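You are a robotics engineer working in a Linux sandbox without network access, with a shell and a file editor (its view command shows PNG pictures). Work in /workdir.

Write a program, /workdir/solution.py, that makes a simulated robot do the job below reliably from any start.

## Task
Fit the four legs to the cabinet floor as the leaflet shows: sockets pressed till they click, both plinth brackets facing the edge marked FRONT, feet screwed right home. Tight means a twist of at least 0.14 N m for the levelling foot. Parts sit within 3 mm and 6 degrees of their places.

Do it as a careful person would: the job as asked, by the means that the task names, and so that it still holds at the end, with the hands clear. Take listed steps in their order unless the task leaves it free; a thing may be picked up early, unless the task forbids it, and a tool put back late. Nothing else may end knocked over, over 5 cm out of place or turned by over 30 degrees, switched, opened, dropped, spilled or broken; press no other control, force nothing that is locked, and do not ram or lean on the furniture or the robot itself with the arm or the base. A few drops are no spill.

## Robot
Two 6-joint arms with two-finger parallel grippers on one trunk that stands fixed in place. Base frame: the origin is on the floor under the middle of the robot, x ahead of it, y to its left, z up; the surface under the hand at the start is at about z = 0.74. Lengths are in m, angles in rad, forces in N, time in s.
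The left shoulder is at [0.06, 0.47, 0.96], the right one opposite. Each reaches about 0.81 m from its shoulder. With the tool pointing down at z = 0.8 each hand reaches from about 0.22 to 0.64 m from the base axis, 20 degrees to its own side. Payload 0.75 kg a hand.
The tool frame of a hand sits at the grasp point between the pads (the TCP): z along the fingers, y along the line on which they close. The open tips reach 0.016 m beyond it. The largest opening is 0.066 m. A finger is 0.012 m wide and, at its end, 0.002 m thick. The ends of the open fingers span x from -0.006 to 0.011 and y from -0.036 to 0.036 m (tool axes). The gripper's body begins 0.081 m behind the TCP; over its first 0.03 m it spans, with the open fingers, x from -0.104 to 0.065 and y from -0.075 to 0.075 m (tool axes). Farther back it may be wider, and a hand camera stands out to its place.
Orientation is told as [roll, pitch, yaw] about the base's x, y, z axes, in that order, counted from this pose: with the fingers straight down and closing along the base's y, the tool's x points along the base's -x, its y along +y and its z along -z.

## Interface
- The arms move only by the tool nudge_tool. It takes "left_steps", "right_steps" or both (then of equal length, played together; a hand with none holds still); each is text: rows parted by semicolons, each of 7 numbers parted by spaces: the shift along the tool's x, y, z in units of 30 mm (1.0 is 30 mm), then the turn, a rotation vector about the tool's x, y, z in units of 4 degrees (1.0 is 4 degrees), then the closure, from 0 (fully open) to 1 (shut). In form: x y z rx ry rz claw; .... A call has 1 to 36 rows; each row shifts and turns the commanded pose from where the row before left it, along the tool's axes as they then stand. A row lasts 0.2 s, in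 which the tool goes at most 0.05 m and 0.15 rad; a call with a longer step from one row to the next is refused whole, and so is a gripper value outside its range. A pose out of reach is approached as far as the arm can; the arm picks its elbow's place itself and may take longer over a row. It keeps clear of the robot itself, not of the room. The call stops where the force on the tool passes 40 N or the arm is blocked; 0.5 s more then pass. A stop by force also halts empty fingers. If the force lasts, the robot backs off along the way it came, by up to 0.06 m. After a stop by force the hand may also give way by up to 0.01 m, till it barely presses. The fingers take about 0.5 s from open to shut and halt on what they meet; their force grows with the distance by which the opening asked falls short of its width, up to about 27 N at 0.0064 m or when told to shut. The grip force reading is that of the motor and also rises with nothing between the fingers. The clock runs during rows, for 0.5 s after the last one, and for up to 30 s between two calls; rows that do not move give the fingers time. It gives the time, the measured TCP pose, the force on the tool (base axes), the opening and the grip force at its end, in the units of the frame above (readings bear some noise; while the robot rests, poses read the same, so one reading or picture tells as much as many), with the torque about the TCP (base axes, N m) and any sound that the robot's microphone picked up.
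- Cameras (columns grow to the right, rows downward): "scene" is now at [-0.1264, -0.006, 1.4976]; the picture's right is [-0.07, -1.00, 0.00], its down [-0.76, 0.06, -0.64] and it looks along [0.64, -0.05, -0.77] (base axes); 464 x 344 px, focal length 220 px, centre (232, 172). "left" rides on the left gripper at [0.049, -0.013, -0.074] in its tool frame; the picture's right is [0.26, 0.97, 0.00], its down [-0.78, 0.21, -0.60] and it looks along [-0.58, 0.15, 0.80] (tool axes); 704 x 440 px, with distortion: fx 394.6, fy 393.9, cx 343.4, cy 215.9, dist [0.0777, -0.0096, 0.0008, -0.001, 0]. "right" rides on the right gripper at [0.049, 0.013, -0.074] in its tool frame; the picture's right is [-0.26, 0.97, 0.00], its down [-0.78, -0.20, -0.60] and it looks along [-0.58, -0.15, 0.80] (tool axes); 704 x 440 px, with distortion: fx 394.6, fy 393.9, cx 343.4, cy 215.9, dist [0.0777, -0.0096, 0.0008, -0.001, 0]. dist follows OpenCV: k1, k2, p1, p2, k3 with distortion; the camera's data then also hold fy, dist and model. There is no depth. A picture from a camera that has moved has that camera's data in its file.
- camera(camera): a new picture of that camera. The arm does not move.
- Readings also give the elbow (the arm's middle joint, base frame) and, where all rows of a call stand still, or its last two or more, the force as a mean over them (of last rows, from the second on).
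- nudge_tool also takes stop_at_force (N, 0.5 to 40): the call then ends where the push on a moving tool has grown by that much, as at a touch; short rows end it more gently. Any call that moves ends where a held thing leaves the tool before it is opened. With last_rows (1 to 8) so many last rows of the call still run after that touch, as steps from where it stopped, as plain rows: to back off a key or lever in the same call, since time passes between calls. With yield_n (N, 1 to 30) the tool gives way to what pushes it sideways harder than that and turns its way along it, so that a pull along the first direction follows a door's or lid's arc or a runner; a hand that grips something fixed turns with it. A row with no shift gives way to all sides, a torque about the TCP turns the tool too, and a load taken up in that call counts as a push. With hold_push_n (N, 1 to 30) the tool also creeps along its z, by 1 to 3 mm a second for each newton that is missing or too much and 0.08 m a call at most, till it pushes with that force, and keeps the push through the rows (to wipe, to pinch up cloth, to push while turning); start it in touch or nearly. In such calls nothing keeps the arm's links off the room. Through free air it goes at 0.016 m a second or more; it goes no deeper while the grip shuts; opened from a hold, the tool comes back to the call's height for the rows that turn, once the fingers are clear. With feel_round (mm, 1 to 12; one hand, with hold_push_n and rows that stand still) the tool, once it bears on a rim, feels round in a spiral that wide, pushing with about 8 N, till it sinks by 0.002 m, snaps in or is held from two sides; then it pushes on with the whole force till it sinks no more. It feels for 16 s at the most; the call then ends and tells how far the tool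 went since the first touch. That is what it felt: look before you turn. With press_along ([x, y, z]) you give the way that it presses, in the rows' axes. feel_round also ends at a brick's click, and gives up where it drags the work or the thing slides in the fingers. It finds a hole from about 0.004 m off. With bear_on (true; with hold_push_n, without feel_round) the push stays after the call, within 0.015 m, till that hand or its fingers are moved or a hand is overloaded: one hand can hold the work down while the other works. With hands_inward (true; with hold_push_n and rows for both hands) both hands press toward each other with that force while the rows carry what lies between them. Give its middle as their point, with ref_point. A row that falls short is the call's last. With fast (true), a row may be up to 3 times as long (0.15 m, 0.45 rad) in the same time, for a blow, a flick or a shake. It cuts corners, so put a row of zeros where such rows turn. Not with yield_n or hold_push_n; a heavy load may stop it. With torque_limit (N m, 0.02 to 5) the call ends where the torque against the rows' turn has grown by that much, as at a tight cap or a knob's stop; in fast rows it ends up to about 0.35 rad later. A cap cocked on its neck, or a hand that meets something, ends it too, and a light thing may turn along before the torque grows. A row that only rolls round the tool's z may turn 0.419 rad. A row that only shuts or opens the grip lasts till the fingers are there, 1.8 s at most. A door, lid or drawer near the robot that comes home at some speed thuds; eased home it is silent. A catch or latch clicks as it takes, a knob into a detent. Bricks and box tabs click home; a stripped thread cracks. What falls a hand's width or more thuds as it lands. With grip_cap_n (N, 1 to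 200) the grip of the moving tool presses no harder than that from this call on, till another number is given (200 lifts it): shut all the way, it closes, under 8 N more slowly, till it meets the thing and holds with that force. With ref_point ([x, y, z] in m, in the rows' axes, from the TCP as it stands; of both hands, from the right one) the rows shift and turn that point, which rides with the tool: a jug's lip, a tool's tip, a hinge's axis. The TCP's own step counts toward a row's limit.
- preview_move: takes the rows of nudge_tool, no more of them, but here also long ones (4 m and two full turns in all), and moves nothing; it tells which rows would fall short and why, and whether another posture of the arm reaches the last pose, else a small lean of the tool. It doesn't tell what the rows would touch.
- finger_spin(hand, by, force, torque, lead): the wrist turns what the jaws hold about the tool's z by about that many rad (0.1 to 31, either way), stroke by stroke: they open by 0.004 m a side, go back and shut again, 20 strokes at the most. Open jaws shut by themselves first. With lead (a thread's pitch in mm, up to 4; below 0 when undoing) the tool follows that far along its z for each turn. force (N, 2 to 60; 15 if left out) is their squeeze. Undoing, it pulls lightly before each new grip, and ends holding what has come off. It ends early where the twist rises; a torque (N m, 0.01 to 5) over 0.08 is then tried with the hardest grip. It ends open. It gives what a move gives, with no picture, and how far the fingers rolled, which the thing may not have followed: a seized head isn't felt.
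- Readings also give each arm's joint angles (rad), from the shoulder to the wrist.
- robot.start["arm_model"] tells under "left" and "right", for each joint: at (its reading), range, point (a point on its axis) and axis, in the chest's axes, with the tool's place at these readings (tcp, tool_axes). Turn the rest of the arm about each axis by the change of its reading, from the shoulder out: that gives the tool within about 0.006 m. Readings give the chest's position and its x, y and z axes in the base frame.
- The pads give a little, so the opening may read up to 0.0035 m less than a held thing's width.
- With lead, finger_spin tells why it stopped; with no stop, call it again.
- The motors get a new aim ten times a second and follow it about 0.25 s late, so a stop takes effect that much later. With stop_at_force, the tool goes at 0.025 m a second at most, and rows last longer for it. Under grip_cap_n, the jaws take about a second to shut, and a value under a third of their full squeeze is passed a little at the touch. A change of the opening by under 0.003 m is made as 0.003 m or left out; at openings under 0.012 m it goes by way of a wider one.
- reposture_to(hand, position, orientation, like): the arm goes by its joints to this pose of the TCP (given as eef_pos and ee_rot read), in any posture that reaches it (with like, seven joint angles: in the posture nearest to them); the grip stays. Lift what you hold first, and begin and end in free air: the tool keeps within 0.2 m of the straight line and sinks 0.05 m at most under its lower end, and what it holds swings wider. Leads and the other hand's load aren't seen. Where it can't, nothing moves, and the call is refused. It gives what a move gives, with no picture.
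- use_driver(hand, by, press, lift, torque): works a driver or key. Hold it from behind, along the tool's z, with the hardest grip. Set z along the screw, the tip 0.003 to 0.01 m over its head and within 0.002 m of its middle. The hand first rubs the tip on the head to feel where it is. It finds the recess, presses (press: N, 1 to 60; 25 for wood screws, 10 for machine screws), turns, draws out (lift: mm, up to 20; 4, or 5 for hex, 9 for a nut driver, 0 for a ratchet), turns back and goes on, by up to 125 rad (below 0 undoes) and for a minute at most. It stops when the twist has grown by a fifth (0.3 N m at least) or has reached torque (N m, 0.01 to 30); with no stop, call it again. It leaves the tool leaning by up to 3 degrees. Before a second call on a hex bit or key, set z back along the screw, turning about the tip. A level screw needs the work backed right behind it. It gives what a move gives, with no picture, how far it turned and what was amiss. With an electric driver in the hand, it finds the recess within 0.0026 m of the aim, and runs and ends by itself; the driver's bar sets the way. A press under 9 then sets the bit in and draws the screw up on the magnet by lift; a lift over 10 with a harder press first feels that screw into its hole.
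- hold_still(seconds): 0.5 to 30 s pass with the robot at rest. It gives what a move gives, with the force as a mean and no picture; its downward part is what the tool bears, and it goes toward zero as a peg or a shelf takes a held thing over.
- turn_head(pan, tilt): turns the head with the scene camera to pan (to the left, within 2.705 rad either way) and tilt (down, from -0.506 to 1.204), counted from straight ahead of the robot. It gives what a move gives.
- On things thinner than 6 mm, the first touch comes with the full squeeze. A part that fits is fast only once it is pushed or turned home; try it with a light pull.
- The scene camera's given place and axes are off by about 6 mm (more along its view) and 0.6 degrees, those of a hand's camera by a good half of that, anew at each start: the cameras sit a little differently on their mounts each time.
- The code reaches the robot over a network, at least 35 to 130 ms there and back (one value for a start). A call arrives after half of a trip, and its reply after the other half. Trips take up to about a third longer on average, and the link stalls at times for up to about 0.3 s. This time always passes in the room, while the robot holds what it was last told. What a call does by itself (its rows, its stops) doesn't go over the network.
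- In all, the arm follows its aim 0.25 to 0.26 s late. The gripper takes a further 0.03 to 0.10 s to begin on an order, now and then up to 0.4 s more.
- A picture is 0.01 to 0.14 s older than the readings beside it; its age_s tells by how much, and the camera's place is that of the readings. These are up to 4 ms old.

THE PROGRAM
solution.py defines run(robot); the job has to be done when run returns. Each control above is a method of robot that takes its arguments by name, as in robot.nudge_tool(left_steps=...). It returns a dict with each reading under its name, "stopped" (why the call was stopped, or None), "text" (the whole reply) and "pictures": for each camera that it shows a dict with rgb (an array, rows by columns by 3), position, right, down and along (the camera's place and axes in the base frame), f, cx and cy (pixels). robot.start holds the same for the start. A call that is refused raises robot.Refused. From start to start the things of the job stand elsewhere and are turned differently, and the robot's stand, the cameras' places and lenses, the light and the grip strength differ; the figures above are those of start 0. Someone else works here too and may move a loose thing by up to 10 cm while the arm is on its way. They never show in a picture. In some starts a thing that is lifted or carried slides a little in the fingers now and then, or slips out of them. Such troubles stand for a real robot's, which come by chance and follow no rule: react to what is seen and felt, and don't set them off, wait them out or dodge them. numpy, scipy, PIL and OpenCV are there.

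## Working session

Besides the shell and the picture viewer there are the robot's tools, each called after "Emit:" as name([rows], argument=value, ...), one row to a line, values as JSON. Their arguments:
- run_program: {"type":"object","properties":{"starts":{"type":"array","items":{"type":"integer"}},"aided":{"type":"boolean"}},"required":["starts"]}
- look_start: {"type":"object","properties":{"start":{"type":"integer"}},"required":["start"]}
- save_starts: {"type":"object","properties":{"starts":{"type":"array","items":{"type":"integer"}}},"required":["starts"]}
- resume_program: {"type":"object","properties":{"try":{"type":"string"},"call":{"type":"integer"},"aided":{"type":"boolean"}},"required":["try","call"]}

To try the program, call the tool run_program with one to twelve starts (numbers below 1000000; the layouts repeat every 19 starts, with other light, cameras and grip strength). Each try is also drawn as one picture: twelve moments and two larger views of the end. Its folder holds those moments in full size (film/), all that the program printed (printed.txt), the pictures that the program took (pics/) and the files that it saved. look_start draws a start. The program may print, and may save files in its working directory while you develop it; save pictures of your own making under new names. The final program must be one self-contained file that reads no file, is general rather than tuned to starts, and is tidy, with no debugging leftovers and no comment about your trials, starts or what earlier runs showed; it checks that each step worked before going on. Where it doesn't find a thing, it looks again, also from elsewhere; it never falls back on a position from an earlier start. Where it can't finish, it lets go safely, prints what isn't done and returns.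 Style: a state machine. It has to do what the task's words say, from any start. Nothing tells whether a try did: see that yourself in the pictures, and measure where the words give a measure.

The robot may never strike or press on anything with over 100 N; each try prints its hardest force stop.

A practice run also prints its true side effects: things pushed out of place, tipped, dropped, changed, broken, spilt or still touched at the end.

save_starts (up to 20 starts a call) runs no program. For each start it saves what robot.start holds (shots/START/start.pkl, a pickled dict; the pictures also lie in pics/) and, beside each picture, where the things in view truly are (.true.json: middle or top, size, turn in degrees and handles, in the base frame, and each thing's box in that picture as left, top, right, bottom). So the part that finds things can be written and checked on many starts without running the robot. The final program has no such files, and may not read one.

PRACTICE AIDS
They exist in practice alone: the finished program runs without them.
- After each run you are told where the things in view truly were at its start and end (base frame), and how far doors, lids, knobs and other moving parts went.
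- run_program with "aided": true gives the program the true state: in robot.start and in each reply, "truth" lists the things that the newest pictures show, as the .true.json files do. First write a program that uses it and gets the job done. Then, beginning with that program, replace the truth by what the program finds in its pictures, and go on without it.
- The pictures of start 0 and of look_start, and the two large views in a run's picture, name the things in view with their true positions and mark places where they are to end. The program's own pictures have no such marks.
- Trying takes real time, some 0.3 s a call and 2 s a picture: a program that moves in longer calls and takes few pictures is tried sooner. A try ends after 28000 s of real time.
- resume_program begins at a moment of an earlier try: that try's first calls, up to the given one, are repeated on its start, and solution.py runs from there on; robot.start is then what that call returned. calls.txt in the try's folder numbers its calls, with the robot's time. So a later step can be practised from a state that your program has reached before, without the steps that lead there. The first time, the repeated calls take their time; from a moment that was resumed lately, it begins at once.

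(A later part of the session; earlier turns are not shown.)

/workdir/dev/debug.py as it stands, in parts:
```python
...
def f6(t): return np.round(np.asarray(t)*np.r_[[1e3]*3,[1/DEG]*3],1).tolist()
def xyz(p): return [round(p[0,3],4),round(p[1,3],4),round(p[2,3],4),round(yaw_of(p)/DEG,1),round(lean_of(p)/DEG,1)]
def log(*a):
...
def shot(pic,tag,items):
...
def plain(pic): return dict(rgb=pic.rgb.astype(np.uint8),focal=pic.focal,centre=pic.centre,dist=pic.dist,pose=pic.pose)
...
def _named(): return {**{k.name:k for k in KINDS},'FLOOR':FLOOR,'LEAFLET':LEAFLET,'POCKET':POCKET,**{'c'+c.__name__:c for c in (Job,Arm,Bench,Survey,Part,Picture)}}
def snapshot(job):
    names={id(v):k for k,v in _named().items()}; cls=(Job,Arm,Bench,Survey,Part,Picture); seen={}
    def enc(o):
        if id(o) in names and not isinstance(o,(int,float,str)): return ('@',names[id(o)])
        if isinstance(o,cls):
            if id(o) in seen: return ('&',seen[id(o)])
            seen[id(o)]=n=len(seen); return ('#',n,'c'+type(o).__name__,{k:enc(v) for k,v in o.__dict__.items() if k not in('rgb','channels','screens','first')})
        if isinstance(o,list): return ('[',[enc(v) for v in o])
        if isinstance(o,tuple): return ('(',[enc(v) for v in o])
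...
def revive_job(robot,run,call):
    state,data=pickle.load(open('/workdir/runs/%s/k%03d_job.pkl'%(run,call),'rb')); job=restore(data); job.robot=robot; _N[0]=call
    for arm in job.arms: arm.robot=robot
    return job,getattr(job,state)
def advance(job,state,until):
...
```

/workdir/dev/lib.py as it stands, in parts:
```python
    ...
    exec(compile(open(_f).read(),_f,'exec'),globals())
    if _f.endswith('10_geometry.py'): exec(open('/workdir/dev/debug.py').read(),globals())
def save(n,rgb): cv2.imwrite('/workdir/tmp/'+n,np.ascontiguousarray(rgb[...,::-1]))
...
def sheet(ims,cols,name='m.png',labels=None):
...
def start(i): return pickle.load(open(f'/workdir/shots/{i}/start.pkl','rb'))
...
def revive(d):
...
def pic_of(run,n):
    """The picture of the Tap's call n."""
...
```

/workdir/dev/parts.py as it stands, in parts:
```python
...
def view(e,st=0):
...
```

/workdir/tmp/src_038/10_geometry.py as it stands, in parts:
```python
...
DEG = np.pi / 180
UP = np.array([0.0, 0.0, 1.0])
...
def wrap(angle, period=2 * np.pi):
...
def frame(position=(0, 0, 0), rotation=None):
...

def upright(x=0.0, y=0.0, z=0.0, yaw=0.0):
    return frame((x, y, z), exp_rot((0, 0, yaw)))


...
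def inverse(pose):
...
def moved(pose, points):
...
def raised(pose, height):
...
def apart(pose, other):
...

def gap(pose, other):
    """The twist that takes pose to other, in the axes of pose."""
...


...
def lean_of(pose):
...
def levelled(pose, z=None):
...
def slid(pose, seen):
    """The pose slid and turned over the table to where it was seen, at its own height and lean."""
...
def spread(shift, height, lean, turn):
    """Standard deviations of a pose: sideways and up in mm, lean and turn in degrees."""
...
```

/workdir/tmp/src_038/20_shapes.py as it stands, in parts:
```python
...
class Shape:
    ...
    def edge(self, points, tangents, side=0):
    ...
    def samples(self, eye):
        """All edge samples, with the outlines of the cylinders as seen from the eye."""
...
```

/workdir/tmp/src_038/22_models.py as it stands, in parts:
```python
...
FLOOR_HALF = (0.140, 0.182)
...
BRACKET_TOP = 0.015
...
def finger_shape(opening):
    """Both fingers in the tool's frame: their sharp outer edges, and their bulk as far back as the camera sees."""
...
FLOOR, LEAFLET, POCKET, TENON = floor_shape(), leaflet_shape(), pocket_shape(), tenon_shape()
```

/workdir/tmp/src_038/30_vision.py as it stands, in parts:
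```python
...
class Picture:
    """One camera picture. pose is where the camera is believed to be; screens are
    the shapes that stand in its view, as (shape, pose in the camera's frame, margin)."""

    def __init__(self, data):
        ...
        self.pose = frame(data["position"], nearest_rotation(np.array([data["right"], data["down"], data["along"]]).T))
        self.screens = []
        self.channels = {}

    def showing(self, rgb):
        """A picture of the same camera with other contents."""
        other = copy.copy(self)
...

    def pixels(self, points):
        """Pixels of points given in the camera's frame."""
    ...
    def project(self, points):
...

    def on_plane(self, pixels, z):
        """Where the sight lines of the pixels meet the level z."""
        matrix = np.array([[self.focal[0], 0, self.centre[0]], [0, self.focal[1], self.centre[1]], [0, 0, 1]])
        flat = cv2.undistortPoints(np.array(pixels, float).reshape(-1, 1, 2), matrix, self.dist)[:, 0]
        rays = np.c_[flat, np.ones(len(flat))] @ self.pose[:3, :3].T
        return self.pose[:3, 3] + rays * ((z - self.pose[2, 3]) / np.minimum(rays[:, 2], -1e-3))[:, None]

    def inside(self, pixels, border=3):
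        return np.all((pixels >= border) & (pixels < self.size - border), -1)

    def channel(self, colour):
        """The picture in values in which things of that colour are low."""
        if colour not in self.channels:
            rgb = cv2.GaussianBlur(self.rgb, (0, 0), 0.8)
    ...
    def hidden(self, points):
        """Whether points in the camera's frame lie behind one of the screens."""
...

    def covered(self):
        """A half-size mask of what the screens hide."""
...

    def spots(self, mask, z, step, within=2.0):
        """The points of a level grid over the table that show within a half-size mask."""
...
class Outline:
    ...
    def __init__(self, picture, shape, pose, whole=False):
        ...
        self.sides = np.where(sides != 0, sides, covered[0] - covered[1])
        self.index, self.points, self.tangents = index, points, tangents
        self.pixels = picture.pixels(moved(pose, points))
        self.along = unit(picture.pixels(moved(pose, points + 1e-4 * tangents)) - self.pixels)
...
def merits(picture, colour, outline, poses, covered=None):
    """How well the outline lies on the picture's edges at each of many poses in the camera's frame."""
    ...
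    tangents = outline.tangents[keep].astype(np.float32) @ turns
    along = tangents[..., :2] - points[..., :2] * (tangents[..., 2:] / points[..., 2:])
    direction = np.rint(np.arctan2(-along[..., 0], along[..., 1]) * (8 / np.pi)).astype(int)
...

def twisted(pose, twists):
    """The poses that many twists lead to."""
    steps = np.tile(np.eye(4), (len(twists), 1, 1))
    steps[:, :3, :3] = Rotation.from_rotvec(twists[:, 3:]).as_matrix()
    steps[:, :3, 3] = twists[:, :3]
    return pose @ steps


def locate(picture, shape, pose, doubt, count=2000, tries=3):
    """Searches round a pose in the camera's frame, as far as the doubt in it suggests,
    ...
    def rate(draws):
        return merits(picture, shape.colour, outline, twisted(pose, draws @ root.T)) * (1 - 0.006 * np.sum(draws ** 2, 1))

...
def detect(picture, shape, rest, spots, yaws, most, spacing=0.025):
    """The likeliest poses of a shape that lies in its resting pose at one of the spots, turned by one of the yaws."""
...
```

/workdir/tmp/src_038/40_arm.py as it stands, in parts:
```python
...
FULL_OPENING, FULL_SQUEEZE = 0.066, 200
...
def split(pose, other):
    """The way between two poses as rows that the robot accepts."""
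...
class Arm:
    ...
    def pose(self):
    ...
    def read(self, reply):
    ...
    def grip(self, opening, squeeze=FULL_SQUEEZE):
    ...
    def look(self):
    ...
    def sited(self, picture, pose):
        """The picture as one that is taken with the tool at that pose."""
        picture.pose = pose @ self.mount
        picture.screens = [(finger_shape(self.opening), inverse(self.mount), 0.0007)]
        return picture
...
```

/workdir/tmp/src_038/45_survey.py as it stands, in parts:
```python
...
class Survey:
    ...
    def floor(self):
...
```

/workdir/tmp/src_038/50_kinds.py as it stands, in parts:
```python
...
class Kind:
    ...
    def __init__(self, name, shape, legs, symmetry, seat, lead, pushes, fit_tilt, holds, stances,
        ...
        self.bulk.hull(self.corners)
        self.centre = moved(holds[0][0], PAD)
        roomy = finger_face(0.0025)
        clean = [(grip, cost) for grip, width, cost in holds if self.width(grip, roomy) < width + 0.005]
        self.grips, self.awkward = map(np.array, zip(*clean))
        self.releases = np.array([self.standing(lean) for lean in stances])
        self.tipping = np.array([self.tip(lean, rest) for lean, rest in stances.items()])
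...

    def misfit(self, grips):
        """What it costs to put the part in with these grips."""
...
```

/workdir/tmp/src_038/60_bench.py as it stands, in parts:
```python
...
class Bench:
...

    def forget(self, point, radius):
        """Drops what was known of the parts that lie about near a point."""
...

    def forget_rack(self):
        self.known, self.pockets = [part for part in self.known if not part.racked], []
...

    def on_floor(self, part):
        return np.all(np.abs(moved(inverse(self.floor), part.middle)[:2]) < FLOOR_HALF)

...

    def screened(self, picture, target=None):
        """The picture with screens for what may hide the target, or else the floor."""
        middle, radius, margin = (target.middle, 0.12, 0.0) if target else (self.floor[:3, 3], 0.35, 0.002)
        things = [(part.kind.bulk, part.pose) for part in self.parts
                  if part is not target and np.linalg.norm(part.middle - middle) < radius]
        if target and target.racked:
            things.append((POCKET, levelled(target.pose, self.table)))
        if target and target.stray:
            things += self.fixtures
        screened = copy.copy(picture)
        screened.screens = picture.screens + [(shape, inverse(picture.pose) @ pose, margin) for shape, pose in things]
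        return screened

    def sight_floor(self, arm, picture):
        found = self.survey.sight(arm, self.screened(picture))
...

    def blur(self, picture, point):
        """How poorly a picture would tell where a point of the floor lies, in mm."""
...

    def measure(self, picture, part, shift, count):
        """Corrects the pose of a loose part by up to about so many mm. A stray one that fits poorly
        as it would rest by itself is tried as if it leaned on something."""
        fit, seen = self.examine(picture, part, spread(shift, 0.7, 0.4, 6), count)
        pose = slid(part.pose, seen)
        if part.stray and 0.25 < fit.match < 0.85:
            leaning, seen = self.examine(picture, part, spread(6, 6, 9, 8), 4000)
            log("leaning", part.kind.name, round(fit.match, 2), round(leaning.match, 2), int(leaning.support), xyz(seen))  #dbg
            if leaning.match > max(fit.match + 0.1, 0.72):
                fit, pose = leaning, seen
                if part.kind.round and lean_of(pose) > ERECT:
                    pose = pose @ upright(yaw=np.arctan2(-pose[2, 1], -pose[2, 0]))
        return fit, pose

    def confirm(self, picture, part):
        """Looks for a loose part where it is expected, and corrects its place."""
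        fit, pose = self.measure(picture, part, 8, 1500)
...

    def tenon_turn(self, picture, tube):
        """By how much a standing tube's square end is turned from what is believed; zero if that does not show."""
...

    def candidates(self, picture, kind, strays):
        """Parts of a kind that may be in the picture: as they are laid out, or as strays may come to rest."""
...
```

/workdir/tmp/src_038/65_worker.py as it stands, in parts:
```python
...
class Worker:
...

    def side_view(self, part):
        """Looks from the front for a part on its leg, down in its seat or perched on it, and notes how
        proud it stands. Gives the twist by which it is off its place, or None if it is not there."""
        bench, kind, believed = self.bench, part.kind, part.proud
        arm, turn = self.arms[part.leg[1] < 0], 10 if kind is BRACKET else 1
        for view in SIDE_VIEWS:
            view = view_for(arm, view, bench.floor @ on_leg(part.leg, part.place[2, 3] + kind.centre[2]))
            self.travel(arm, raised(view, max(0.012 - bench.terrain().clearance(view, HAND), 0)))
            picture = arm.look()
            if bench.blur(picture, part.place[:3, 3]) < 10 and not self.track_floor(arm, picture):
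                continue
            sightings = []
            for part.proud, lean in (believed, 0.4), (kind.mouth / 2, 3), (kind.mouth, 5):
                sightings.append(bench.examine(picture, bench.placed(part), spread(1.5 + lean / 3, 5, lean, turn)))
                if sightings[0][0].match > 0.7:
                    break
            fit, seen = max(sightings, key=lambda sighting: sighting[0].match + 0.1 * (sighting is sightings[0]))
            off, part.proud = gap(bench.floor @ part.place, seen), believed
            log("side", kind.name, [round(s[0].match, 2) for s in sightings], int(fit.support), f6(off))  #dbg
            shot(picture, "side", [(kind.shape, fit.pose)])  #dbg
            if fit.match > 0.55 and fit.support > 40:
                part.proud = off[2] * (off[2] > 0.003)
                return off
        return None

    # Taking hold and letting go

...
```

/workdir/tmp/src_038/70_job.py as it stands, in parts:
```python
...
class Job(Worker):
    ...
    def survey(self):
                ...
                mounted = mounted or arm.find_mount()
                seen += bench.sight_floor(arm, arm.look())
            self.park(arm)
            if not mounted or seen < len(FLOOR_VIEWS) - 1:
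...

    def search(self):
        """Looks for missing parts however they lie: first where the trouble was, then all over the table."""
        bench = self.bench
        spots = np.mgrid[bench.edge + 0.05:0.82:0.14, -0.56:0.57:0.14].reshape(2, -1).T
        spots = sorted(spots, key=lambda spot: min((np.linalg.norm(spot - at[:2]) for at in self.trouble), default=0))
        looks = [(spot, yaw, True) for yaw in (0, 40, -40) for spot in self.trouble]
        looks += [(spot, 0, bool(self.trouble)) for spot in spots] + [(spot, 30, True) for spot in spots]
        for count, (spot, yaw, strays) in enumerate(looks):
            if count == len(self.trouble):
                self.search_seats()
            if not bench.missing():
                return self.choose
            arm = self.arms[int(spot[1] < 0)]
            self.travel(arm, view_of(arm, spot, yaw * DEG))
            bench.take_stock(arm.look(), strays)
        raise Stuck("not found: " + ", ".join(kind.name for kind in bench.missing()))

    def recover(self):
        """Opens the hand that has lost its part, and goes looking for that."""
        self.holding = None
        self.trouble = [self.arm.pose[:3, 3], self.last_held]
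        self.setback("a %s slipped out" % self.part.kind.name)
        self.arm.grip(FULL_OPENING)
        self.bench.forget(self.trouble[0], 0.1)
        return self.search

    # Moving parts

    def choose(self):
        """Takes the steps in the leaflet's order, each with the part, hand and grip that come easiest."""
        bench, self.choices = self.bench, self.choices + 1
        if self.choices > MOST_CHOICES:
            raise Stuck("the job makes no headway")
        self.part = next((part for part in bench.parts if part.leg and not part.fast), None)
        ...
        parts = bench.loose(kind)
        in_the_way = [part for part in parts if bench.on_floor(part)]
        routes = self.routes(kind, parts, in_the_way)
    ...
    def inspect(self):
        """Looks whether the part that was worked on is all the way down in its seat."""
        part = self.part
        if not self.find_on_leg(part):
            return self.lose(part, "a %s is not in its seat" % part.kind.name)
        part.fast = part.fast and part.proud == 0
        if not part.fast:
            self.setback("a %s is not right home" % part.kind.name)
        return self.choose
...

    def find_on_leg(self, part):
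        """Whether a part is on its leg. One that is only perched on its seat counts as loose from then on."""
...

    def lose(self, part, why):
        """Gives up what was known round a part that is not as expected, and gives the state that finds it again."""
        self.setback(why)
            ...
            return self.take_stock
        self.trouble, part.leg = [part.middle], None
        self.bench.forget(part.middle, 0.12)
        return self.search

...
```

View /workdir/tmp/m.png

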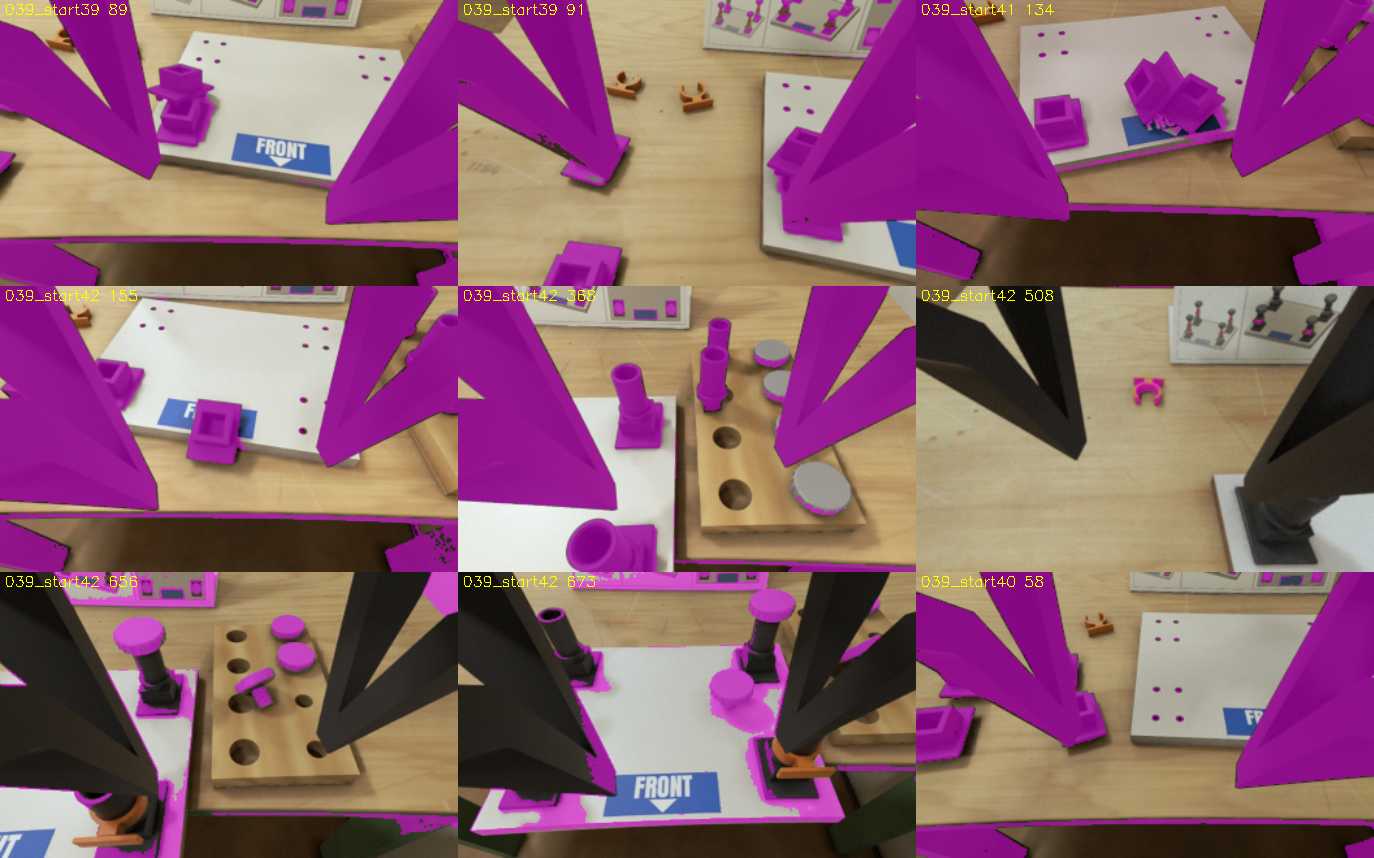

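```bash
cd /workdir && python3 - <<'EOF'
import re
def sub(f,a,b,n=1):
    s=open(f).read(); assert s.count(a)>=1,(f,a); assert n==0 or s.count(a)==n,(f,a,s.count(a)); open(f,'w').write(s.replace(a,b))
V='src/30_vision.py'
sub(V,'''        self.screens = []
        self.channels = {}

    def showing''','''        self.screens = []
        self.channels = {}
        self.white = None

    def showing''')
sub(V,'''    """One camera picture. pose is where the camera is believed to be; screens are
    the shapes that stand in its view, as (shape, pose in the camera's frame, margin)."""''',
'''    """One camera picture. pose is where the camera is believed to be, and white how it shows the floor.
    screens are the shapes that stand in its view, as (shape, pose in the camera's frame, margin)."""''')
sub(V,'''    def on_plane(self, pixels, z):
        """Where the sight lines of the pixels meet the level z."""
        matrix = np.array([[self.focal[0], 0, self.centre[0]], [0, self.focal[1], self.centre[1]], [0, 0, 1]])
        flat = cv2.undistortPoints(np.array(pixels, float).reshape(-1, 1, 2), matrix, self.dist)[:, 0]
        rays = np.c_[flat, np.ones(len(flat))] @ self.pose[:3, :3].T
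        return self.pose[:3, 3] + rays * ((z - self.pose[2, 3]) / np.minimum(rays[:, 2], -1e-3))[:, None]
''','''    def on_plane(self, pixels, z):
        """Where the sight lines of the pixels meet the level z."""
        matrix = np.array([[self.focal[0], 0, self.centre[0]], [0, self.focal[1], self.centre[1]], [0, 0, 1]])
        flat = cv2.undistortPoints(np.array(pixels, float).reshape(-1, 1, 2), matrix, self.dist)[:, 0]
        rays = np.c_[flat, np.ones(len(flat))] @ self.pose[:3, :3].T
        return self.pose[:3, 3] + rays * ((z - self.pose[2, 3]) / np.minimum(rays[:, 2], -1e-3))[:, None]

    def colours_at(self, points):
        """The colours of those of the points that are in plain view."""
        pixels = self.project(points)
        x, y = pixels[self.inside(pixels) & ~self.hidden(moved(inverse(self.pose), points))].astype(int).T
        return self.rgb[y, x]
''')
s=open(V).read()
a=s.index('    def covered(self):'); b=s.index('    def spots(self')
s=s[:a]+'''    def covered(self, level, edge=0.0):
        """A half-size mask of where the screens hide the level z, or where that lies short of x = edge."""
        grid = np.stack(np.meshgrid(np.arange(2, self.size[0], 4), np.arange(2, self.size[1], 4)), -1)
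        points = self.on_plane(grid, level)
        mask = np.uint8(self.hidden(moved(inverse(self.pose), points)) | (points[:, 0] < edge)).reshape(grid.shape[:2])
        return cv2.dilate(cv2.resize(mask, tuple(self.size // 2), interpolation=cv2.INTER_NEAREST), np.ones((5, 5))) > 0

    def shows(self, colour):
        """A half-size mask of what has that colour."""
        small = cv2.resize(cv2.GaussianBlur(self.rgb, (0, 0), 1.2), tuple(self.size // 2), interpolation=cv2.INTER_AREA)
        r, g, b = ((small + 4) / (self.white + 4)).transpose(2, 0, 1)
        return {"black": (r < 0.55) & (b > (0.45 + 0.7 * r) * r) & (b < 1.25 * r + 0.02),
                "grey": (g > 0.25) & (g < 0.82) & (b > 0.82 * r) & (b < 1.15 * r),
                "orange": (r > 0.3) & (g < 0.7 * r) & (b < 0.5 * r),
                "blue": b > 1.25 * r + 0.04}[colour]

'''+s[b:]
open(V,'w').write(s)
sub(V,"        self.white = None\n","        self.white = np.full(3, 200.0)\n")
EOF
grep -n "covered\|shows(\|\.spots(\|detect(" src/*.py
```

```text
src/30_vision.py:99:    def covered(self, level, edge=0.0):
src/30_vision.py:106:    def shows(self, colour):
src/30_vision.py:139:        covered = [shape.blocks(eye, points + way * left, length=9.0).astype(float) for way in (1, -1)]
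src/30_vision.py:140:        self.sides = np.where(sides != 0, sides, covered[0] - covered[1])
src/30_vision.py:216:def merits(picture, colour, outline, poses, covered=None):
src/30_vision.py:228:    seen = picture.inside(pixels) if covered is None else picture.inside(pixels) & ~covered[y, x]
src/30_vision.py:261:def detect(picture, shape, rest, spots, yaws, most, spacing=0.025):
src/30_vision.py:263:    view, covered = inverse(picture.pose), picture.covered()
src/30_vision.py:274:            ratings.append(merits(picture, shape.colour, outline, view @ poses[-1], covered))
src/60_bench.py:12:            for pose in detect(picture, shape, rest, spots, yaws * DEG, 4, 0.05)]
src/60_bench.py:20:    labels = picture.spots(picture.shows("blue"), top, 0.012)
src/60_bench.py:211:        mask, ground = picture.shows(kind.shape.colour), self.terrain(0, [])
src/60_bench.py:219:            spots = picture.spots(mask, middle[2], 0.004, 0.55)
src/60_bench.py:226:            for pose in detect(picture, kind.shape, shifted(rest, middle * (-1, -1, 0)), spots, yaws, len(kind.legs) + 2):
```

```bash
cd /workdir && cat > src/58_strays.py <<'EOF'
# ----------------------------------------------------------------------------
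# Finding a part however it lies, in several pictures at once
# ----------------------------------------------------------------------------

class Clue:
    """What a picture shows of a kind's colour that its screens do not account for. worth tells for each
    pixel how well a point of such a part would go there: 1 on that, 0 where nothing can be told, else less."""

    def __init__(self, picture, kind, table, edge):
        self.picture, self.kind, self.table = picture, kind, table
        self.blind, tinted = picture.covered(table, edge), picture.shows(kind.shape.colour)
        self.mask = cv2.morphologyEx(np.float32(tinted & ~self.blind), cv2.MORPH_OPEN, np.ones((2, 2)))
        outside = cv2.distanceTransform(np.uint8(~(tinted | self.blind)), cv2.DIST_L2, 3)
        self.worth = cv2.dilate(self.mask, np.ones((3, 3))) - np.clip(outside - 1, 0, 9) / 3

    def dense(self):
        """For each pixel, the share of its neighbourhood that is in the mask, against what a part should give."""
        return cv2.GaussianBlur(self.mask, (0, 0), 6) / (0.12 if self.kind is BRACKET else 0.35)

    def spots(self):
        """The middles of the patches that are large enough for a part, as points over the table."""
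        dense = self.dense()
        y, x = np.nonzero((dense > 1) & (dense == cv2.dilate(dense, np.ones((21, 21)))))
        return self.picture.on_plane(2 * np.c_[x, y], self.table + 0.025) if len(x) else []

    def at(self, points):
        pixels = self.picture.project(points)
        x, y = np.moveaxis(np.clip(pixels / 2, 0, self.picture.size // 2 - 1).astype(int), -1, 0)
        return self.worth[y, x] * self.picture.inside(pixels)

    def rate(self, poses, ground):
        """How well the part would account for this picture at each of the poses; what is under the ground is hidden."""
        points = self.kind.edges[0] @ poses[:, :3, :3].swapaxes(1, 2) + poses[:, None, :3, 3]
        filling = np.mean(self.at(points) * (points[..., 2] > ground.under(points) - 0.003), 1)
        return filling + merits(self.picture, self.kind.shape.colour, *self.kind.edges, inverse(self.picture.pose) @ poses, self.blind)


def likeliest_poses(clues, spot, ground, count=10000, most=10):
    """Different poses near a spot at which a part accounts best for all the clues. They are
    climbed to from random ones: some at rest on the ground, some turned any way above it."""
    kind, random = clues[0].kind, np.random.default_rng(0)
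    turns = Rotation.from_rotvec(np.outer(random.uniform(0, 2 * np.pi, 10 * count), UP)).as_matrix()
    rests = np.array(kind.rests)[random.integers(len(kind.rests), size=len(turns))]
    middles = spot + random.uniform(-0.05, 0.05, (len(turns), 3))
    turns, middles[:, 2] = turns @ rests[:, :3, :3], ground.under(middles) + rests[:, 2] @ (*kind.centre, 1)
    turns[::2] = Rotation.from_quat(random.normal(size=(len(turns) // 2, 4))).as_matrix()
    middles[::2, 2] += random.uniform(-0.01, 0.045, len(turns) // 2)
    seeds = np.argsort(-sum(clue.at(middles + random.normal(size=(4, *middles.shape)) * 0.007).mean(0) for clue in clues))[:count]
    poses = frames(middles[seeds], turns[seeds])

    def rate(poses):
        return sum(clue.rate(poses.reshape(-1, 4, 4) @ frame(-kind.centre), ground) for clue in clues).reshape(poses.shape[:-2])

    rating = rate(poses)
    for size, keep in (1, 300), (1, 300), (0.7, 200), (0.5, 200), (0.3, 150), (0.2, 100), (0.1, 100):
        twists = random.normal(size=(keep, 16, 6)) * size * spread(4, 4, 12, 12) * (np.arange(16) > 0)[:, None]
        near = twisted(poses[np.argsort(-rating)[:keep], None], twists)
        rating = rate(near)
        poses, rating = near[np.arange(keep), rating.argmax(1)], rating.max(1)
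    finds = []
    for pose in poses[np.argsort(-rating)] @ frame(-kind.centre):
        if not any(kind.alike(pose, other) for other in finds):
            finds.append(kind.normalised(pose))
    return finds[:most]
EOF
python3 - <<'EOF'
def sub(f,a,b,n=1):
    s=open(f).read(); assert s.count(a)>=1,(f,a); assert n==0 or s.count(a)==n,(f,a,s.count(a)); open(f,'w').write(s.replace(a,b))
def cut(f,a,b,new):
    s=open(f).read(); i=s.index(a); j=s.index(b,i) if b else len(s); open(f,'w').write(s[:i]+new+s[j:])
G='src/10_geometry.py'; V='src/30_vision.py'; K='src/50_kinds.py'; B='src/60_bench.py'; W='src/65_worker.py'; J='src/70_job.py'; A='src/40_arm.py'
sub(G,'''def upright(x''','''def frames(positions, rotations):
    poses = np.tile(np.eye(4), (*positions.shape[:-1], 1, 1))
    poses[..., :3, 3], poses[..., :3, :3] = positions, rotations
    return poses


def upright(x''')
sub(G,'''def gap(pose''','''def twisted(pose, twists):
    """The poses that many twists lead to."""
    turns = Rotation.from_rotvec(twists[..., 3:].reshape(-1, 3)).as_matrix()
    return pose @ frames(twists[..., :3], turns.reshape(*twists.shape[:-1], 3, 3))


def gap(pose''')
cut(V,'def twisted','def locate','')
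cut(V,'def merits(','    along = tangents[','''def merits(picture, colour, points, tangents, sides, poses, covered=None):
    """How well edge samples lie on the picture's edges at each of many poses in the camera's frame."""
    keep = slice(None, None, 1 + len(points) // 110)
    sides = sides[keep] * (colour != "grey")
    turns = poses[:, :3, :3].transpose(0, 2, 1).astype(np.float32)
    points = points[keep].astype(np.float32) @ turns + poses[:, None, :3, 3].astype(np.float32)
    tangents = tangents[keep].astype(np.float32) @ turns
''')
sub(V,"merits(picture, shape.colour, outline, twisted","merits(picture, shape.colour, *outline.edges, twisted")
sub(V,"merits(picture, shape.colour, outline, view","merits(picture, shape.colour, *outline.edges, view")
sub(V,"        self.index, self.points, self.tangents = index, points, tangents\n","        self.points, self.edges = points, (points, tangents, self.sides)\n")
sub(V,"picture.covered()\n","picture.covered(rest[2, 3])\n")
sub(K,'''        self.centre = moved(holds[0][0], PAD)
''','''        self.centre = moved(holds[0][0], PAD)
        points, tangents, sides = shape.samples(np.ones(3))
        some = np.linspace(0, len(points) - 1, 100).astype(int)
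        self.edges = points[some], tangents[some], 0 * sides[some]
''')
sub(K,'''    def misfit(self''','''    def alike(self, pose, other):
        """Whether the part would look about the same at the two poses."""
        step = inverse(self.normalised(pose)) @ other
        turned = step[2, 2] < np.cos(20 * DEG) or not (self.round or abs(step[0, 0]) > np.cos(20 * DEG))
        return not turned and np.linalg.norm(moved(step, self.centre) - self.centre) < 0.008

    def normalised(self, pose):
        """Of the poses that look the same, the one for which the holds and rests are given."""
        if self is BRACKET and pose[2, 2] < 0:
            return pose @ frame(BRACKET_TOP * UP, np.diag([1, -1, -1]))
        if self.round and lean_of(pose) > ERECT:
            return pose @ upright(yaw=np.arctan2(-pose[2, 1], -pose[2, 0]))
        return pose @ upright(yaw=np.pi) if self is SOCKET and pose[2, 1] < pose[2, 0] else pose

    def misfit(self''')
sub(A,'''        picture.pose = pose @ self.mount
''','''        picture.pose, picture.white = pose @ self.mount, self.lens.white
''')
sub(B,'''    labels = picture.spots(picture.shows("blue"), top, 0.012)''','''    labels = picture.spots(cv2.dilate(np.uint8(picture.shows("blue")), np.ones((3, 3))) > 0, top, 0.012)''')
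cut(B,'    def screened(','    def sight_floor','''    def screened(self, picture, target=None):
        """The picture with screens for what may hide the target, or else the floor."""
        middle, radius, margin = (target.middle, 0.12, 0.0) if target else (self.floor[:3, 3], 0.35, 0.002)
        things = [(part.kind.bulk, part.pose) for part in self.parts
                  if part is not target and np.linalg.norm(part.middle - middle) < radius]
        if target and target.racked:
            things.append((POCKET, levelled(target.pose, self.table)))
        return picture.behind(things, margin)

    def clue(self, picture, kind):
        things = [(part.kind.bulk, part.pose) for part in self.parts] + self.fixtures
        return Clue(picture.behind(things, 0.002), kind, self.table, self.edge + 0.005)

''')
sub(V,'''    def pixels(self''','''    def behind(self, things, margin):
        """The same picture with further screens, for shapes at poses in the base frame."""
        other = copy.copy(self)
        other.screens = self.screens + [(shape, inverse(self.pose) @ pose, margin) for shape, pose in things]
        return other

    def pixels(self''')
sub(B,'''    def blur(self''','''    def balance(self, arm, picture):
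        """Learns how the arm's camera shows the floor's white."""
        points = np.mgrid[-0.08:0.13:0.01, -0.1:0.1:0.01, 0:1].reshape(3, -1).T
        arm.lens.white = np.percentile(picture.colours_at(moved(self.floor, points)), 60, 0)

    def blur(self''')
cut(B,'    def measure(self','    def tenon_turn','''    def measure(self, picture, part, shift, count):
        """Corrects the pose of a loose part by up to about so many mm; a stray one also in height and lean."""
        fit, seen = self.examine(picture, part, spread(shift, *((2, 3) if part.stray else (0.7, 0.4)), 6), count)
        return fit, seen if part.stray else slid(part.pose, seen)

    def confirm(self, picture, part):
        """Looks for a loose part where it is expected, and corrects its place."""
        fit, pose = self.measure(picture, part, 4 if part.stray else 8, 1500)
        log("confirm", part.kind.name, round(fit.match, 2), int(fit.support), f6(gap(part.pose, pose)))  #dbg
        shot(picture, part.kind.name, [(part.kind.shape, fit.pose)])  #dbg
        if fit.match < (0.45 if part.stray else 0.55) or fit.support < 50:
            return False
        part.pose = pose
        return True

''')
cut(B,'    def candidates(',None,'''    def candidates(self, picture, kind):
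        """Parts of a kind that may be in the picture as they are laid out."""
        rest = raised(frame((0, 0, kind.racked)) if kind.racked else kind.rests[0], self.table)
        dense = Clue(picture, kind, self.table, self.edge).dense()
        spots = picture.spots(dense > 1, moved(rest, kind.centre)[2], 0.004, 0.55)
        yaws = [0.0] if kind.round else np.arange(0, 360 / kind.symmetry, 10) * DEG
        poses = detect(picture, kind.shape, rest, spots, yaws, len(kind.legs) + 2)
        return [Part(kind, pose, racked=bool(kind.racked)) for pose in poses if not self.on_floor(pose)]

    def take_stock(self, picture):
        """Adds the parts that the picture shows, where no better seen one is known."""
        for kind in self.missing():
            settled = [part for part in self.parts if part.leg or part.merit > 0.8]
            for part in self.candidates(picture, kind):
                rivals = [other for other in self.parts if np.linalg.norm((other.middle - part.middle)[:2]) < 0.032]
                if any(other in settled for other in rivals):
                    continue
                known, self.known = self.known, [other for other in self.known if other not in rivals]
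                fit, part.pose = self.measure(picture, part, 3, 150)
                part.merit = fit.match * min(fit.support / 100, 1)
                found = fit.match > 0.68 and part.merit > max([0.55] + [other.merit for other in rivals])
                self.known = self.known + [part] if found else known
                if found: log("stock", kind.name, part.racked, round(fit.match, 2), int(fit.support), xyz(part.pose))  #dbg
        self.note_rack()
        shot(picture, "stock", [(part.kind.shape, inverse(picture.pose) @ part.pose) for part in self.parts])  #dbg
        keep("stock", (plain(picture), self.floor, picture.screens[0][1]))  #dbg

    def find_stray(self, pictures, kind, spot):
        """Adds the part of a kind that lies near a spot, if all the pictures agree on one."""
        keep("stray", ([(plain(p), p.screens[0][1], p.white) for p in pictures], kind.name, spot, snapshot(self)))  #dbg
        clues, ground, finds = [self.clue(picture, kind) for picture in pictures], self.terrain(0, []), []
        for pose in likeliest_poses(clues, spot, ground):
            part, matches = Part(kind, pose, stray=True), []
            for picture in pictures * 2:
                fit, part.pose = self.examine(picture, part, spread(2, 2, 4, 4), 100)
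                matches.append(fit.match * min(fit.support / 60, 1))
            filling = np.mean([clue.at(moved(part.pose, kind.edges[0])) for clue in clues])
            part.merit = np.mean(matches[-len(pictures):]) + 0.5 * filling
            finds.append(part)
            part.note = (np.round(matches[-len(pictures):], 2), round(filling, 2), xyz(part.pose))  #dbg
        for part in sorted(finds, key=lambda part: -part.merit)[:3]: log("stray", kind.name, round(part.merit, 2), *part.__dict__.pop("note"))  #dbg
        part = max(finds, key=lambda part: part.merit)
        for picture in pictures: shot(picture, "stray", [(kind.shape, inverse(picture.pose) @ part.pose)])  #dbg
        if part.merit > 0.75:
            self.adopt(part, ground)
        return part

    def adopt(self, part, ground):
        """Notes a stray part: as put in if it has dropped into an open seat, as resting if it does, or else as it was seen."""
        kind, pose = part.kind, part.kind.normalised(part.pose)
        for leg in self.open_legs(kind):
            off = gap(self.floor @ on_leg(leg, kind.seat - kind.thread), pose)
            if np.hypot(*off[:2]) < 0.003 and off[2] < kind.mouth - 0.5 * kind.lead and kind is not BRACKET:
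                return self.fit_in(part, leg, off[5] - wrap(off[5], 2 * np.pi / kind.symmetry))
        for rest in kind.rests:
            resting = slid(raised(rest, ground.under(part.middle)), pose)
            if pose[2, :3] @ rest[2, :3] > np.cos(6 * DEG) and apart(pose, resting) < 0.004:
                pose = resting
        part.pose = pose
        self.known.append(part)
''')
sub(B,'''    def on_floor(self, part):
        return np.all(np.abs(moved(inverse(self.floor), part.middle)[:2]) < FLOOR_HALF)''','''    def on_floor(self, pose):
        return np.all(np.abs((inverse(self.floor) @ pose)[:2, 3]) < FLOOR_HALF)''')
cut(B,'    def forget(self','    def forget_rack','')
# worker
cut(W,'    def side_view(','    # Taking hold','''    def side_view(self, part):
        """Looks from the front for a part on its leg. Gives the twist by which it is off its place, or None."""
        bench, kind = self.bench, part.kind
        arm, sigma = self.arms[part.leg[1] < 0], spread(1.5, 5, 0.4, 10 if kind is BRACKET else 1)
        for view in SIDE_VIEWS:
            view = view_for(arm, view, bench.floor @ on_leg(part.leg, part.place[2, 3] + kind.centre[2]))
            self.travel(arm, raised(view, max(0.012 - bench.terrain().clearance(view, HAND), 0)))
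            picture = arm.look()
            if bench.blur(picture, part.place[:3, 3]) < 10 and not self.track_floor(arm, picture):
                continue
            fit, seen = bench.examine(picture, bench.placed(part), sigma)
            log("side", kind.name, round(fit.match, 2), int(fit.support), f6(gap(bench.floor @ part.place, seen)))  #dbg
            shot(picture, "side", [(kind.shape, fit.pose)])  #dbg
            if fit.match > 0.55 and fit.support > 40:
                return gap(bench.floor @ part.place, seen)
        return None

    def look_at(self, spot, yaw):
        """A picture of a spot of the table, from the side that the yaw tells, in degrees."""
        arm = self.arms[int(spot[1] < 0)]
        self.travel(arm, view_of(arm, spot, yaw * DEG))
        return arm.look()

''')
# job
cut(J,'    def search(self','    # Moving parts','''    def search(self):
        """Looks for missing parts: first where the trouble was, then all over the table. Whatever
        has the colour of one and is not accounted for gets a look from three sides."""
        bench, studied = self.bench, []

        def remoteness(spot):
            return min((np.linalg.norm(spot[:2] - at[:2]) for at in self.trouble), default=0)

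        spots = sorted(np.mgrid[bench.edge + 0.05:0.82:0.14, -0.56:0.57:0.14].reshape(2, -1).T, key=remoteness)
        looks = [(spot, yaw) for yaw in (0, 40, -40) for spot in self.trouble]
        for view in looks + [(spot, yaw) for yaw in (0, 30) for spot in spots]:
            if not bench.missing():
                return self.choose
            picture = self.look_at(*view)
            if not self.trouble:
                bench.take_stock(picture)
            for kind in bench.missing():
                for spot in sorted(bench.clue(picture, kind).spots(), key=remoteness):
                    fresh = all(np.linalg.norm(spot - other) > 0.04 for other in studied)
                    if fresh and kind in bench.missing() and np.linalg.norm(spot[:2] - view[0][:2]) < 0.16:
                        studied.append(spot)
                        bench.find_stray([self.look_at(spot, yaw) for yaw in (-45, 0, 45)], kind, spot)
        raise Stuck("not found: " + ", ".join(kind.name for kind in bench.missing()))

    def recover(self):
        """Opens the hand that has lost its part, and goes looking for that."""
        self.holding = None
        self.trouble = [self.arm.pose[:3, 3], self.last_held]
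        self.setback("a %s slipped out" % self.part.kind.name)
        self.arm.grip(FULL_OPENING)
        return self.search

''')
sub(J,'''                seen += bench.sight_floor(arm, arm.look())
''','''                picture = arm.look()
                seen += bench.sight_floor(arm, picture)
                if view is FLOOR_VIEWS[0]:
                    bench.balance(arm, picture)
''')
sub(J,"in_the_way = [part for part in parts if bench.on_floor(part)]","in_the_way = [part for part in parts if part.stray or bench.on_floor(part.pose)]")
cut(J,'''        part = self.part
        if not self.find_on_leg(part):''','''        part.fast = part.fast and''','''        part, kind = self.part, self.part.kind
        off = self.side_view(part)
        if off is None or off[2] > kind.mouth - 0.3 * kind.lead:
            return self.lose(part, "a %s is not in its seat" % kind.name)
        part.proud = off[2] * (off[2] > 0.003)
''')
sub(J,'''self.setback("a %s is not right home" % part.kind.name)''','''self.setback("a %s is not right home" % kind.name)''')
cut(J,'    def find_on_leg','    def lose(','')
sub(J,'''        """Gives up what was known round a part that is not as expected, and gives the state that finds it again."""''','''        """Gives up what was known of a part that is not as expected, and gives the state that finds it again."""''')
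sub(J,'''        self.trouble, part.leg = [part.middle], None
        self.bench.forget(part.middle, 0.12)
''','''        self.trouble = [part.middle]
        self.bench.known.remove(part)
''')
sub('dev/debug.py','''def snapshot(job):
''','''def snapshot(job):
    arms=job.arms if isinstance(job,Job) else job.survey.arms; robots=[a.robot for a in arms]
    for a in arms: a.robot=None
    try: return _snapshot(job)
    finally:
        for a,r in zip(arms,robots): a.robot=r
def _snapshot(job):
''')
sub('dev/debug.py','''    for arm in job.arms: arm.robot=robot
    return job,getattr''','''    for arm,w in zip(job.arms,globals().get('WHITE',(None,None))):
        arm.robot=robot
        if w is not None: arm.lens.white=np.array(w,float)
    return job,getattr''')
EOF
grep -n "outline.tangents\|\.index\b" src/*.py dev/debug.py
cat > tmp/v4.py <<'EOF'
exec(open('/workdir/dev/lib.py').read())
# regular stock-taking, replayed on the pictures of earlier runs
import types
for run in sorted(glob.glob(sys.argv[1])):
    ks=sorted(glob.glob(run+'/k*_job.pkl'))
    if not ks: continue
    lines=open(run+'/log.txt').read().split('\n'); first=[i for i,l in enumerate(lines) if l.startswith('== STATE search')][0]
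    last=max(int(l.split()[0][1:]) for l in lines[:first] if l.startswith('#'))
    files=[f for f in sorted(glob.glob(run+'/k*_stock.pkl')) if int(os.path.basename(f)[1:4])<=last]
    data=[pickle.load(open(f,'rb')) for f in files]; floor=data[0][1]
    b=Bench(types.SimpleNamespace(floor=floor),None,0.25); t=time.time(); out=[]
    cams=[(int(l.split()[0][1:]),l) for l in lines if l.startswith('#') and ' cam ' in l]
    white={}
    for side in('left','right'):
        n=[n for n,l in cams if side in l][1]; p=pic_of(run,n); p.screens=[(finger_shape(0.066),data[0][2] if side=='left' else data[-1][2],0.002)]
        a=types.SimpleNamespace(lens=types.SimpleNamespace()); b.balance(a,p); white[side]=a.lens.white
    for d,fl,scr in data:
        if not b.missing(): break
        p=revive(d); p.screens=[(finger_shape(0.066),scr,0.0007)]; p.white=white['left' if p.pose[1,3]>0 else 'right']
        b.take_stock(p); out.append(len(b.known))
    print(run[5:],out,len(data),[k.name for k in b.missing()],white['left'].astype(int),white['right'].astype(int),'%.0fs'%(time.time()-t),flush=True)
EOF
python3 tmp/v4.py 'runs/03[89]*'
```

```text
src/45_survey.py:29:        floor, own = self.floor, self.arms.index(arm) * len(ERROR_SIGMA) + np.arange(len(ERROR_SIGMA))
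038_start27 [5, 5, 6, 6, 9, 12, 14] 7 [] [202 207 197] [219 208 192] 6s
038_start29 [4, 5, 6, 6, 10, 11, 14] 7 [] [176 175 167] [194 189 180] 7s
038_start38 [5, 5, 6, 6, 11, 14] 6 [] [172 162 145] [190 190 177] 6s
038_start53 [4, 5, 6, 6, 11, 13, 14] 7 [] [189 190 184] [214 216 213] 8s
039_start39 [3, 5, 6, 6, 10, 12, 12, 14] 8 [] [213 212 198] [246 252 244] 9s
039_start40 [4, 5, 6, 6, 10, 11, 13, 14] 8 [] [169 167 155] [190 188 172] 7s
039_start41 [2, 5, 6, 6, 11, 13, 14] 7 [] [199 197 191] [189 178 170] 8s
039_start42 [1, 5, 5, 5, 11, 11, 11, 13] 8 ['bracket'] [180 185 180] [201 203 196] 9s
```

```bash
cd /workdir && ls runs/039_start42/ | grep stock | head -30 | tr '\n' ' '; python3 mont.py tmp/m.png 3 0.65 0 $(ls runs/039_start42/v0[2-4]*_stock.jpg | head -9); python3 lg.py 39 42 28 82 -g '^stock bracket'
```

```text
k029_stock.pkl k031_stock.pkl k033_stock.pkl k035_stock.pkl k038_stock.pkl k040_stock.pkl k042_stock.pkl k044_stock.pkl k046_stock.pkl k048_stock.pkl k050_stock.pkl k052_stock.pkl k055_stock.pkl k057_stock.pkl k059_stock.pkl k061_stock.pkl k063_stock.pkl k065_stock.pkl k067_stock.pkl k069_stock.pkl k071_stock.pkl k074_stock.pkl k076_stock.pkl k078_stock.pkl k080_stock.pkl k082_stock.pkl k095_stock.pkl k097_stock.pkl k109_stock.pkl k155_stock.pkl 31 stock bracket False 0.73 107 [0.6864 0.2725 0.7413 9.8 0.0]
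33 stock bracket False 0.83 143 [0.6893 0.2724 0.7413 10.2 0.0]
82 stock bracket False 0.76 120 [0.7055 0.3618 0.7413 -33.4 0.0]
```

View /workdir/tmp/m.png

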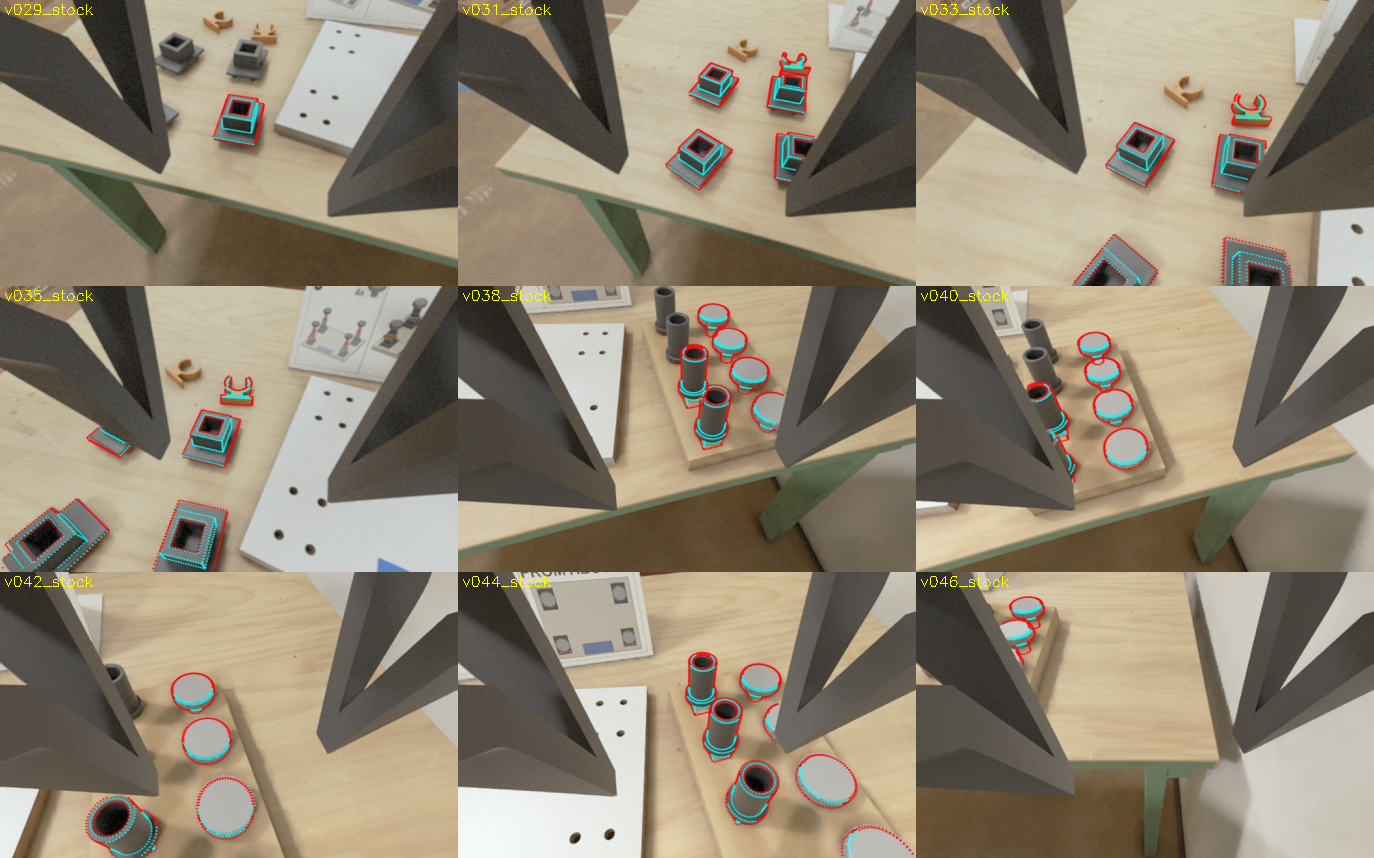

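```bash
cd /workdir && cat > tmp/v5.py <<'EOF'
exec(open('/workdir/dev/lib.py').read())
ims=[]
for i in range(0,19,1):
    p=Picture(start(i)['pictures']['scene'])
    xs,ys=np.arange(1.15,0.1,-0.005),np.arange(0.95,-0.95,-0.005)
    pts=np.stack(np.meshgrid(xs,ys,0.74,indexing='ij'),-1)[:,:,0]
    im=cv2.remap(p.rgb,np.float32(p.project(pts)),None,cv2.INTER_LINEAR).astype(np.uint8)
    for y in (-0.6,0.6,-0.7,0.7): im[::4,int((0.95-y)/0.005)]=(255,0,0)
    im[int((1.15-0.9)/0.005),::4]=(255,0,0)
    ims.append(im)
sheet(ims[:16],4,labels=list(range(16)))
EOF
python3 tmp/v5.py
```

```text
(no output)
```

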